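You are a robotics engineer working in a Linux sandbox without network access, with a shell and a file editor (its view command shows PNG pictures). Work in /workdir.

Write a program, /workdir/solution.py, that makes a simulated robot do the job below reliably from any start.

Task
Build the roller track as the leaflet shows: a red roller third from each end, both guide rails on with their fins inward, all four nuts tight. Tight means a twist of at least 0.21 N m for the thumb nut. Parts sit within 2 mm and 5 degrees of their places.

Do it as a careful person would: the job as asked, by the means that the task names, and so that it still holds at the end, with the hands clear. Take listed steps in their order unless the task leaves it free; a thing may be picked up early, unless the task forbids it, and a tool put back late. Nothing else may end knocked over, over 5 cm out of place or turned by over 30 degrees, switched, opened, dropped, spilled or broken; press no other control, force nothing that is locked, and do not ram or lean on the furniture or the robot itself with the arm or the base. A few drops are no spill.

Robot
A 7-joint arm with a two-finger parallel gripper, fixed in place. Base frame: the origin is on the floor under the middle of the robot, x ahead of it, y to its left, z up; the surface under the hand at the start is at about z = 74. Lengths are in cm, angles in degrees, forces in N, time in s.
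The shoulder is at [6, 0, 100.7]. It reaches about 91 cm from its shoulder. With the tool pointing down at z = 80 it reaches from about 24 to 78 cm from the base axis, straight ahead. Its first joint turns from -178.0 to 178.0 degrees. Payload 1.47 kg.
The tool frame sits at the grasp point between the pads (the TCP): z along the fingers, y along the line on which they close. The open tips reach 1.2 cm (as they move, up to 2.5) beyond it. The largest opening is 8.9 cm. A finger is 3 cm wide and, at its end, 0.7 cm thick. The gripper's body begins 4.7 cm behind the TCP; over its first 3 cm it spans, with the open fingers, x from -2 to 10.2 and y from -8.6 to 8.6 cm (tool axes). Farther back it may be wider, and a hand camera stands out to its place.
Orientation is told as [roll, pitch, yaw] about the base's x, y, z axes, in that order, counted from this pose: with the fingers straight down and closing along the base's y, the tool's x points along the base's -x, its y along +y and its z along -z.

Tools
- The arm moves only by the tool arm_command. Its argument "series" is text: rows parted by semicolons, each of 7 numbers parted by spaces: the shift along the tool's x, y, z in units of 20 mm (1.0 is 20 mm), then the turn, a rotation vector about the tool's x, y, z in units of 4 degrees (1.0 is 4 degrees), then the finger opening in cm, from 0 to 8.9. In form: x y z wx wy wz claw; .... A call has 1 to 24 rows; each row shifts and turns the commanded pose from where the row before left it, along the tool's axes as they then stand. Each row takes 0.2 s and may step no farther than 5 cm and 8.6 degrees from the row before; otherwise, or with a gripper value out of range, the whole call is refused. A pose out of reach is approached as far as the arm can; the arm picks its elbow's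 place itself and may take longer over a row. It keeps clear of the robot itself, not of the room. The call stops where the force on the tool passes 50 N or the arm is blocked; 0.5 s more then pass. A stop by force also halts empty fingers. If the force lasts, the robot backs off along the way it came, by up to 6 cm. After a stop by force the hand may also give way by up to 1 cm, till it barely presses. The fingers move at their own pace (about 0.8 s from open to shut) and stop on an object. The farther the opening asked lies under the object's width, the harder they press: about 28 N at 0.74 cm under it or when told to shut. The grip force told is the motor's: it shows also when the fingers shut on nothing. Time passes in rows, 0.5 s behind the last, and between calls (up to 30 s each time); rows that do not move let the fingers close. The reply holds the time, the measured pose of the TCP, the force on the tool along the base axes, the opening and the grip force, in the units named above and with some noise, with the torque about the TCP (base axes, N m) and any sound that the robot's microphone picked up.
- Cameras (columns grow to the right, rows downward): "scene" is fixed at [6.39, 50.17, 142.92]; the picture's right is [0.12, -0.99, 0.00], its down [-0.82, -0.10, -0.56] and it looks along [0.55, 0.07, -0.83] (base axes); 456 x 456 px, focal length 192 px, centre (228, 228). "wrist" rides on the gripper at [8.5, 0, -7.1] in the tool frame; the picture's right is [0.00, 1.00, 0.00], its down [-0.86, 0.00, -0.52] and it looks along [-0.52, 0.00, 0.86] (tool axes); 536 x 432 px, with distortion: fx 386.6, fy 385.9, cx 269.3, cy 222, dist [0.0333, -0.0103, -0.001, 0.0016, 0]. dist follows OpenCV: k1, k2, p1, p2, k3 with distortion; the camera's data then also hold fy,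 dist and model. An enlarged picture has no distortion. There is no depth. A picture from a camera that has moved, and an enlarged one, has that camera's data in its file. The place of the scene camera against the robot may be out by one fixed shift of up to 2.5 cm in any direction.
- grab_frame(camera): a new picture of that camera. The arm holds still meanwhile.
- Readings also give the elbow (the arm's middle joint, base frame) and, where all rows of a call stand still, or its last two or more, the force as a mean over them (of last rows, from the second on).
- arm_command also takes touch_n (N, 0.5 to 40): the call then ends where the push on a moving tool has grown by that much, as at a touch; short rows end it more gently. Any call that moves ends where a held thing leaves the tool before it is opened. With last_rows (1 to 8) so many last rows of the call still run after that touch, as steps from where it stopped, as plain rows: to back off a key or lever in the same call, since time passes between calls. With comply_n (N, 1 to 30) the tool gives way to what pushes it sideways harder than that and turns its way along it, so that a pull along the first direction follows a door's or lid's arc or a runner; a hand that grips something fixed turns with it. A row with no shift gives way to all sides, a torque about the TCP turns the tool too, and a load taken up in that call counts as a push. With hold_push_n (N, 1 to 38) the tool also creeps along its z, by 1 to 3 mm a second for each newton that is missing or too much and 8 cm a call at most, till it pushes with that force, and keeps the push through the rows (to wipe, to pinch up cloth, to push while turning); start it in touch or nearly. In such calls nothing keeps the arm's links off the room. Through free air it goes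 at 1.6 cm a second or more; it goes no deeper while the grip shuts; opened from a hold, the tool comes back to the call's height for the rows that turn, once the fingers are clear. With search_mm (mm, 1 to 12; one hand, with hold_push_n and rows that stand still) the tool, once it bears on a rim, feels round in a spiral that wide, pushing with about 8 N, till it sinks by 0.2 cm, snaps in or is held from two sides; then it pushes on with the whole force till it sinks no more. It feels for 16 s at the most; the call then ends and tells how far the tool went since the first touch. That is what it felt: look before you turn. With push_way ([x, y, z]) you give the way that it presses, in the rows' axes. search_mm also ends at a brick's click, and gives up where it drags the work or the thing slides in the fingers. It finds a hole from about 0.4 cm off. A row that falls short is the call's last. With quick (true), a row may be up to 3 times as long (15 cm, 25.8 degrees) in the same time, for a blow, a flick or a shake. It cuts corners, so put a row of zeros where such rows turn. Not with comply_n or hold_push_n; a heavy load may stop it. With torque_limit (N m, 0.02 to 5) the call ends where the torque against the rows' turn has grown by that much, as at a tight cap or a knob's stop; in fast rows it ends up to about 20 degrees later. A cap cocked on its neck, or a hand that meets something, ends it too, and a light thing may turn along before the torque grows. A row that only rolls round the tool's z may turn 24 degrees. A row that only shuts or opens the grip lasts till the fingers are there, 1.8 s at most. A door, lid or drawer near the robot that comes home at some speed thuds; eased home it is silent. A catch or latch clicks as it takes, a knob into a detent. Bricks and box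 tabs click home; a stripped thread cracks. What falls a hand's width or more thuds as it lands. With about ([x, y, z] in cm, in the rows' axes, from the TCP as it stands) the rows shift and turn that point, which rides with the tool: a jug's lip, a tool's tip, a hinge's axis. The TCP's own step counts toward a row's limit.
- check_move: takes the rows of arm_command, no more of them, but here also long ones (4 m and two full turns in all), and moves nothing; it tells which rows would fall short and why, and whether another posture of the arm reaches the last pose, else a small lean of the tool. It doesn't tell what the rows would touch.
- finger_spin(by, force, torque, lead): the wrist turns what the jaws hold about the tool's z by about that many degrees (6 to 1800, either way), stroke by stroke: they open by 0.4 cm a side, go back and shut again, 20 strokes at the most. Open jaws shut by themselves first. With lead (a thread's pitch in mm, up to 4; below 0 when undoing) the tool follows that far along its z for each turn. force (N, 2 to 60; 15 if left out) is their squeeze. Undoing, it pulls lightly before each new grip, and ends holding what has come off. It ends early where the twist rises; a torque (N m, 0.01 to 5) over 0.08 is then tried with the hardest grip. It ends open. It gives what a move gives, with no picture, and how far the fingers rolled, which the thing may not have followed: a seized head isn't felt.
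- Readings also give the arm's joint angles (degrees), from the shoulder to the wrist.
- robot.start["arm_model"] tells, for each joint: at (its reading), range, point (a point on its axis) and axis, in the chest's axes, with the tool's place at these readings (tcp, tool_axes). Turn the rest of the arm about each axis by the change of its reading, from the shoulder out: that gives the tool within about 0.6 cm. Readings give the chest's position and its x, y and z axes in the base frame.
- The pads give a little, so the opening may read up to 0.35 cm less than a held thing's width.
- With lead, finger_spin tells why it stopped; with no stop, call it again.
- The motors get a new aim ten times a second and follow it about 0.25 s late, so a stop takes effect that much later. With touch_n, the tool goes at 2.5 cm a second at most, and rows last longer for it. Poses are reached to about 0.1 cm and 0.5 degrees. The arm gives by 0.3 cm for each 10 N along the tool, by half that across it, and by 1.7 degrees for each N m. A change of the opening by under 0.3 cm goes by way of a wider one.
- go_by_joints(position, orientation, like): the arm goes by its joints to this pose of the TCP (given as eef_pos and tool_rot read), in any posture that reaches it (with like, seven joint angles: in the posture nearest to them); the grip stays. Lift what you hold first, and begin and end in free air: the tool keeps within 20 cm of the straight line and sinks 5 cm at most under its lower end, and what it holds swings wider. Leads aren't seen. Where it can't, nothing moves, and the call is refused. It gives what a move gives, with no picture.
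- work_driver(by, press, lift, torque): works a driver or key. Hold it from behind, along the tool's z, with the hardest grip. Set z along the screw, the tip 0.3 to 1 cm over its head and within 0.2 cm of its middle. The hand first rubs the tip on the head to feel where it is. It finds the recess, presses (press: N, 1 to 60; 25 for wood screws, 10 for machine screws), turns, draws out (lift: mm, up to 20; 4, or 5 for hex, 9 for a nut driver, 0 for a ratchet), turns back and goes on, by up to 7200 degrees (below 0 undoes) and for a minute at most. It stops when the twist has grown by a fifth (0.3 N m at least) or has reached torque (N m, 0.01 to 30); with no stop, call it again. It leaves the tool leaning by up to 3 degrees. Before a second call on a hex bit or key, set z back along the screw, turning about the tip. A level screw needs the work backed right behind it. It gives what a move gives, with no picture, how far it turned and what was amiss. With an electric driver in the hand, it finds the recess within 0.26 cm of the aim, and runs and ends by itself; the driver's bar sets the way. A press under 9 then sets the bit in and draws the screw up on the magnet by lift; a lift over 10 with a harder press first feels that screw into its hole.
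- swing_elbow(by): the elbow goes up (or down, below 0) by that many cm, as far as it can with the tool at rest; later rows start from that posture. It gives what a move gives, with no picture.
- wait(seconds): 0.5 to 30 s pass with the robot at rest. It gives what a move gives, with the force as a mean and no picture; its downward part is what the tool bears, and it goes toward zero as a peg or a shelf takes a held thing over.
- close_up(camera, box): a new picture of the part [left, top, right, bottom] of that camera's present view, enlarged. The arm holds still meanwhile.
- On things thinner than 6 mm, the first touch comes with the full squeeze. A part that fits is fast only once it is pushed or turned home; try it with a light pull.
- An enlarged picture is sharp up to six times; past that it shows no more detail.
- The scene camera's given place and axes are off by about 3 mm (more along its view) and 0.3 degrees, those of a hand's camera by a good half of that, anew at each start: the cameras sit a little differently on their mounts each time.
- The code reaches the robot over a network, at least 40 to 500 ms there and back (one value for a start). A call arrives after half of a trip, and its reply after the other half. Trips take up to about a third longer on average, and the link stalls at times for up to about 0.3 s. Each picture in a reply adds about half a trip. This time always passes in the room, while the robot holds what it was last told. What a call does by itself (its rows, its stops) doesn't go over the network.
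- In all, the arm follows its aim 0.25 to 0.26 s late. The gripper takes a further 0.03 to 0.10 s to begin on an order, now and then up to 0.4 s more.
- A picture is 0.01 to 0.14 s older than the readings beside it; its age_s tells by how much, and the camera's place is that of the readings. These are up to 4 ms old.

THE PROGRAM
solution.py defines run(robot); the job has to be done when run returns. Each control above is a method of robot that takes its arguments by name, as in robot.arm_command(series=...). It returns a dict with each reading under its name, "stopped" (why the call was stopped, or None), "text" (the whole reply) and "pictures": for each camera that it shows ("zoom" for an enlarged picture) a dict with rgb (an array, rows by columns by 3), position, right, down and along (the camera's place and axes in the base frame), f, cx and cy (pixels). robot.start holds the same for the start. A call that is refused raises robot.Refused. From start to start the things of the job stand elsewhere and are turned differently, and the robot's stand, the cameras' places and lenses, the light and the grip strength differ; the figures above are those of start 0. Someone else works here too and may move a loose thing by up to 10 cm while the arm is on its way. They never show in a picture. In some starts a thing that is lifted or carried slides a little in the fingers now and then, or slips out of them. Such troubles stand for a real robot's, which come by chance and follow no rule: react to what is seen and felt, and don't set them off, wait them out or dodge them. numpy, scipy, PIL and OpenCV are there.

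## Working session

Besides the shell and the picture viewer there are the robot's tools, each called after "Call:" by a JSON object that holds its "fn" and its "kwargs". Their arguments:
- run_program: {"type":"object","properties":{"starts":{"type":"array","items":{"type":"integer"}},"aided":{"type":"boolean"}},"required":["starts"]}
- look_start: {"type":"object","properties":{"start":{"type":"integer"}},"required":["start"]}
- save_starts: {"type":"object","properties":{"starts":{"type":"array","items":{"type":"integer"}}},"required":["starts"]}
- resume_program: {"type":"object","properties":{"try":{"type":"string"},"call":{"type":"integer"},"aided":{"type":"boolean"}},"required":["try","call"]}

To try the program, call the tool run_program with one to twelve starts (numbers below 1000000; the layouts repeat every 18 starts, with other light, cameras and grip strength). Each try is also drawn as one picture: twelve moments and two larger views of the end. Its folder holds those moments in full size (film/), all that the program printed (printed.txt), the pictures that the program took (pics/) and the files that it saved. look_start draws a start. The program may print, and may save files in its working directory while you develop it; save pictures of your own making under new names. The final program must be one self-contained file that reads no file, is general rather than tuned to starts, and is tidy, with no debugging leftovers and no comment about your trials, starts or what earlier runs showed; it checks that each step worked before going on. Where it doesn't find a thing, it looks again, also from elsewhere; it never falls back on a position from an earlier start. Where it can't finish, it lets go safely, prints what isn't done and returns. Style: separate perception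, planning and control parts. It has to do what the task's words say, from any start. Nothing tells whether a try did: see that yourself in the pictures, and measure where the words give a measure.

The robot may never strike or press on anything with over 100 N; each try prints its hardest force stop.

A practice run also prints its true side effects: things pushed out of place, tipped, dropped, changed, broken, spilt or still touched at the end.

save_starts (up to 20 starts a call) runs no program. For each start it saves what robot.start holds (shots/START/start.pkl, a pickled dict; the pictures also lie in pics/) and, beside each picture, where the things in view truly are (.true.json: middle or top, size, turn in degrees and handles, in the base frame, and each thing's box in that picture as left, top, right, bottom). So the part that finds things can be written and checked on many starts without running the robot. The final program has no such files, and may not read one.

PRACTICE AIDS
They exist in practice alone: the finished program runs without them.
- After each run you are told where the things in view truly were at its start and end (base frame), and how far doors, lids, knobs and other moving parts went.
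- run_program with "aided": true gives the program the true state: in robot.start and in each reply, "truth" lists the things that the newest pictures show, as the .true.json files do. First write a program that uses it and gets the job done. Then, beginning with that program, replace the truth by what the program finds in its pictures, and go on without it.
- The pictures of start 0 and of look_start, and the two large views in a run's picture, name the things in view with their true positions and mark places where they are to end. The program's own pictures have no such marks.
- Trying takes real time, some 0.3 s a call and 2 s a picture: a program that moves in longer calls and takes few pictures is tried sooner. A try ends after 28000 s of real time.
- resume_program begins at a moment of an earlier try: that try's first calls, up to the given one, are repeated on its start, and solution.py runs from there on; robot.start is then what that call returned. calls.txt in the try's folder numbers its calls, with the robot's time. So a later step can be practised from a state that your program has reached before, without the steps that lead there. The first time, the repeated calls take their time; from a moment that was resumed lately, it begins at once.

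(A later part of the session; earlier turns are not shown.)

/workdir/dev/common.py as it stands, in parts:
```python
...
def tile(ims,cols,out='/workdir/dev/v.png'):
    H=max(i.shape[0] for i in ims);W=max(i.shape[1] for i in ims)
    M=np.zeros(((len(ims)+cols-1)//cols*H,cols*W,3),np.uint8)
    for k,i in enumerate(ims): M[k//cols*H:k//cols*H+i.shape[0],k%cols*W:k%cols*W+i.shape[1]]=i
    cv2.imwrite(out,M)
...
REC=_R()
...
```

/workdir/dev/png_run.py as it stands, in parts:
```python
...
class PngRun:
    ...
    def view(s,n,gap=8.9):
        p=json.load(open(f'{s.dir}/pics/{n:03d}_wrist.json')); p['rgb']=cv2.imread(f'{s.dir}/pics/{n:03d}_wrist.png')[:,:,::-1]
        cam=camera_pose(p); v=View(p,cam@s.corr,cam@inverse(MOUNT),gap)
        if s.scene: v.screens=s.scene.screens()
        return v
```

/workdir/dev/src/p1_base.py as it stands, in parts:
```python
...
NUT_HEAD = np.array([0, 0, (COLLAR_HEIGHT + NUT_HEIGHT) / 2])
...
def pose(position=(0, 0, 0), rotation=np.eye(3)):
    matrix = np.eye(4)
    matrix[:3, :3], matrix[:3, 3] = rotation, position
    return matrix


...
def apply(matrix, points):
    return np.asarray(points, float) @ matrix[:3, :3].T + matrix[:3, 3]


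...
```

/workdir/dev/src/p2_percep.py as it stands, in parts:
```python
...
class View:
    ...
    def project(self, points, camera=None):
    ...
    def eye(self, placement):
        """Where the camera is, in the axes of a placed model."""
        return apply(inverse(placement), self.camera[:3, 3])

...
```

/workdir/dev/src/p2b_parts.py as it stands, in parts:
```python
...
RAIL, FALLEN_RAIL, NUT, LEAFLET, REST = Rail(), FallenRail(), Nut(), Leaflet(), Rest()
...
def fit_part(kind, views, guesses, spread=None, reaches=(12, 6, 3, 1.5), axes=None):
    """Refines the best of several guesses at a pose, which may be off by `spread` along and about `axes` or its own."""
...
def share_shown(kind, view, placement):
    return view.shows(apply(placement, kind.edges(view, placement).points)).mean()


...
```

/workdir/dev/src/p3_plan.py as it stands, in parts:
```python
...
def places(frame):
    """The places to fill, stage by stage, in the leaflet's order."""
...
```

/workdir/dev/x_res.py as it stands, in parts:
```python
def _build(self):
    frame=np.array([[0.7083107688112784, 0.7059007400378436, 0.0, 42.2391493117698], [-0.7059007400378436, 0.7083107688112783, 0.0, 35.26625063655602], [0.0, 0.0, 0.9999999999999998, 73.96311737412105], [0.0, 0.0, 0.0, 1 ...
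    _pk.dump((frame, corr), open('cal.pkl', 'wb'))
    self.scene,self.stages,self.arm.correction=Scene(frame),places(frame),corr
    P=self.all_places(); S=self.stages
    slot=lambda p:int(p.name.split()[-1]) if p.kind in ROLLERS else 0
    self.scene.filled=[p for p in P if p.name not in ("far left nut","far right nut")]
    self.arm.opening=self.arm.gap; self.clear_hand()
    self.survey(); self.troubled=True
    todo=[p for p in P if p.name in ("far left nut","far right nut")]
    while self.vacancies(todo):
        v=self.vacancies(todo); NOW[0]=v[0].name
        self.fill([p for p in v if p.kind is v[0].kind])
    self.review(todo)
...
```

View /workdir/dev/v.png

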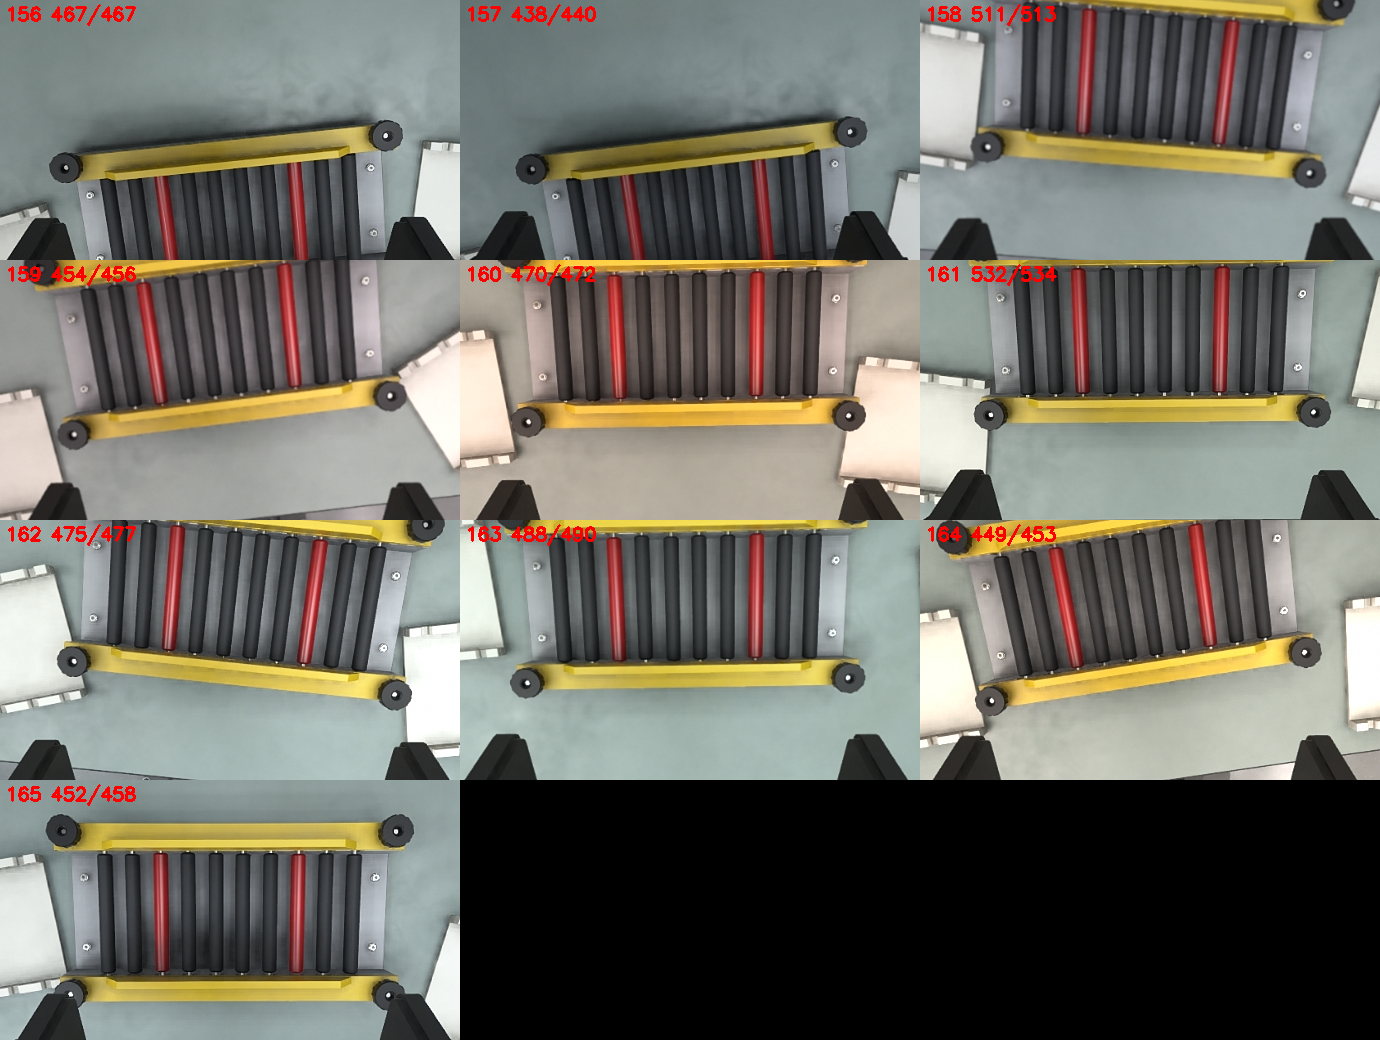

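```bash
cd /workdir/dev; cat > t48.py <<'E'
from png_run import *
REC.on=False
ims=[]
for run in ('040_start164','040_start165'):
    R=PngRun(run); P=[p for p in places(R.frame)[3]]
    for p in P:
        vs=[]
        for n in R.have[-14:]:
            v=R.view(n)
            if share_shown(NUT,v,p.pose)>0.9 and fit_part(NUT,[v],[p.pose],np.multiply(NUT.spread,0.2),(6,3,1.5))[1].support>0.6: vs.append((n,v))
        pl,fit=fit_part(NUT,[v for _,v in vs],[p.pose],(1,1,1,0,0,0),(6,3,1.5))
        print(run,p.name,[n for n,_ in vs],'off',(pl[:3,3]-p.pose[:3,3]).round(2),'sup',round(fit.support,2))
        if p.name=='far left nut':
            for n,v in sorted(vs,key=lambda a:np.linalg.norm(a[1].eye(p.pose)))[:3]:
                u,w=v.project(apply(p.pose,NUT_HEAD)[None])[0]; s=int(4.5*v.focal[0]/np.linalg.norm(v.eye(p.pose)))
                im=cv2.getRectSubPix(np.uint8(v.rgb[:,:,::-1]).copy(),(2*s,2*s),(float(u),float(w))); im=cv2.resize(im,(400,400),interpolation=cv2.INTER_CUBIC)
                cv2.putText(im,run[-3:]+' '+str(n),(5,20),0,0.6,(0,0,255),2); ims.append(im)
tile(ims,3)
E
timeout 300 python3 t48.py 2>&1 | grep -v Warn; for s in 164 165; do grep -c finger_spin ../runs/040_start$s/calls.txt; done
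```

```text
fit 1 0.9687137891077636
040_start164 near left nut [443, 449] off [-0.03 -0.03  0.11] sup 0.98
040_start164 near right nut [439, 445, 449, 453] off [-0.   -0.01  0.05] sup 1.0
040_start164 far left nut [441, 447, 449, 451] off [-0.01 -0.02  0.07] sup 1.0
040_start164 far right nut [439, 441, 447, 449, 451] off [ 0.01 -0.02  0.05] sup 0.96
fit 1 0.9695387293298521
040_start165 near left nut [397, 450, 456, 458] off [0.01 0.01 0.04] sup 0.99
040_start165 near right nut [446, 454] off [ 0.02 -0.05  0.03] sup 0.99
040_start165 far left nut [397, 448, 452, 454, 456] off [0.03 0.01 0.05] sup 0.95
040_start165 far right nut [446, 448, 452, 456] off [ 0.02 -0.    0.04] sup 0.92
8
8
```

View /workdir/dev/v.png

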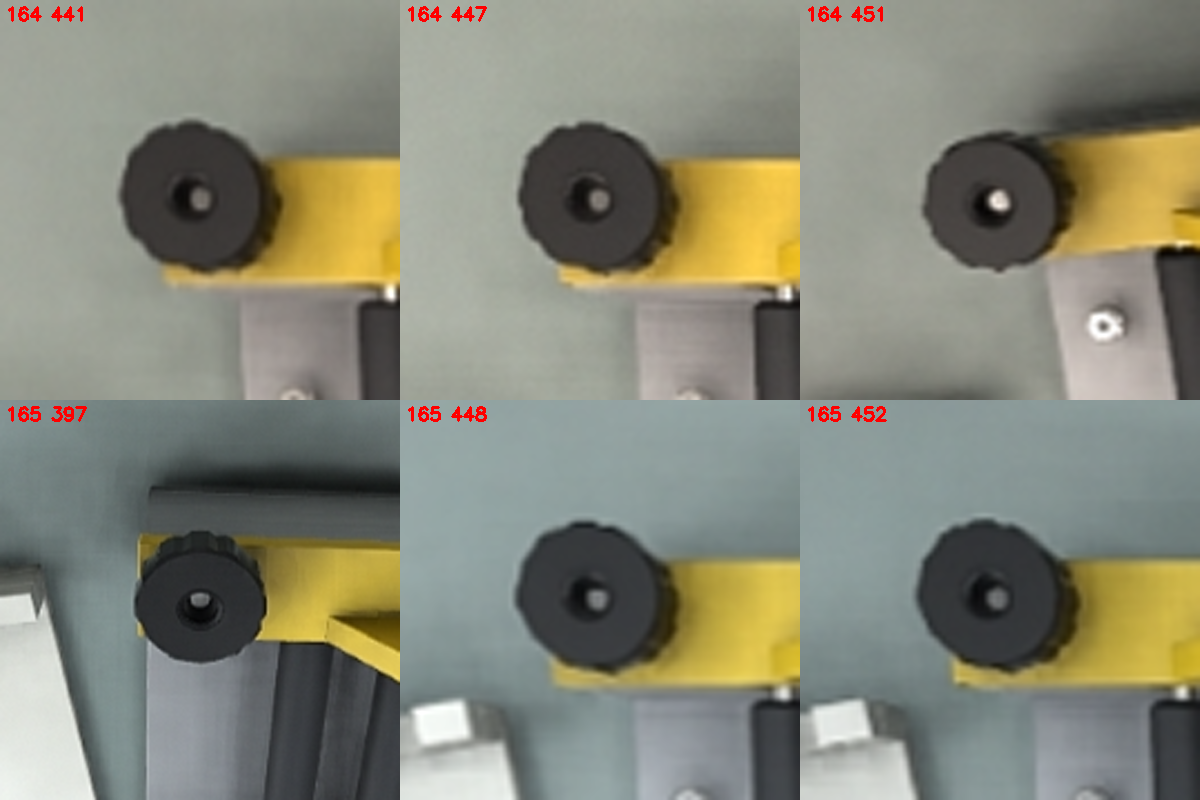

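```bash
cd /workdir; cmp solution.py runs/040_start165/solution.py && echo "same as tested"; grep -n -i 'open(\|pickle\|truth\|DEV\b\|REC\.\|imwrite\|\btrial\|earlier run\|start [0-9]' solution.py; grep -n '^import\|^from\|print(' solution.py; for s in $(seq 156 165); do echo "$s: $(tr '\n' '|' < runs/040_start$s/printed.txt)"; done
```

```text
same as tested
426:        def misses(trial):
429:                placement, camera = locate(trial, view)
6:import re
7:from collections import namedtuple
8:from functools import lru_cache
9:from itertools import chain, permutations, product
11:import cv2
12:import numpy as np
13:from scipy import fft
14:from scipy.spatial.transform import Rotation
1973:                print(f"{place.name}: {setback}")
2367:                print(f"{setback} while it was being put back")
2389:            print(f"Stopped: {setback}")
2390:    print(job.report())
156: near guide rail: the fingers did not close on the part|The roller track is built.|
157: The roller track is built.|
158: The roller track is built.|
159: far guide rail: the fingers met something on the way down|The roller track is built.|
160: black roller in slot 1: the part slipped out of the fingers|The roller track is built.|
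161: black roller in slot 6: the part slipped out of the fingers|The roller track is built.|
162: The roller track is built.|
163: far guide rail: the fingers did not close on the part|The roller track is built.|
164: The roller track is built.|
165: The roller track is built.|
```

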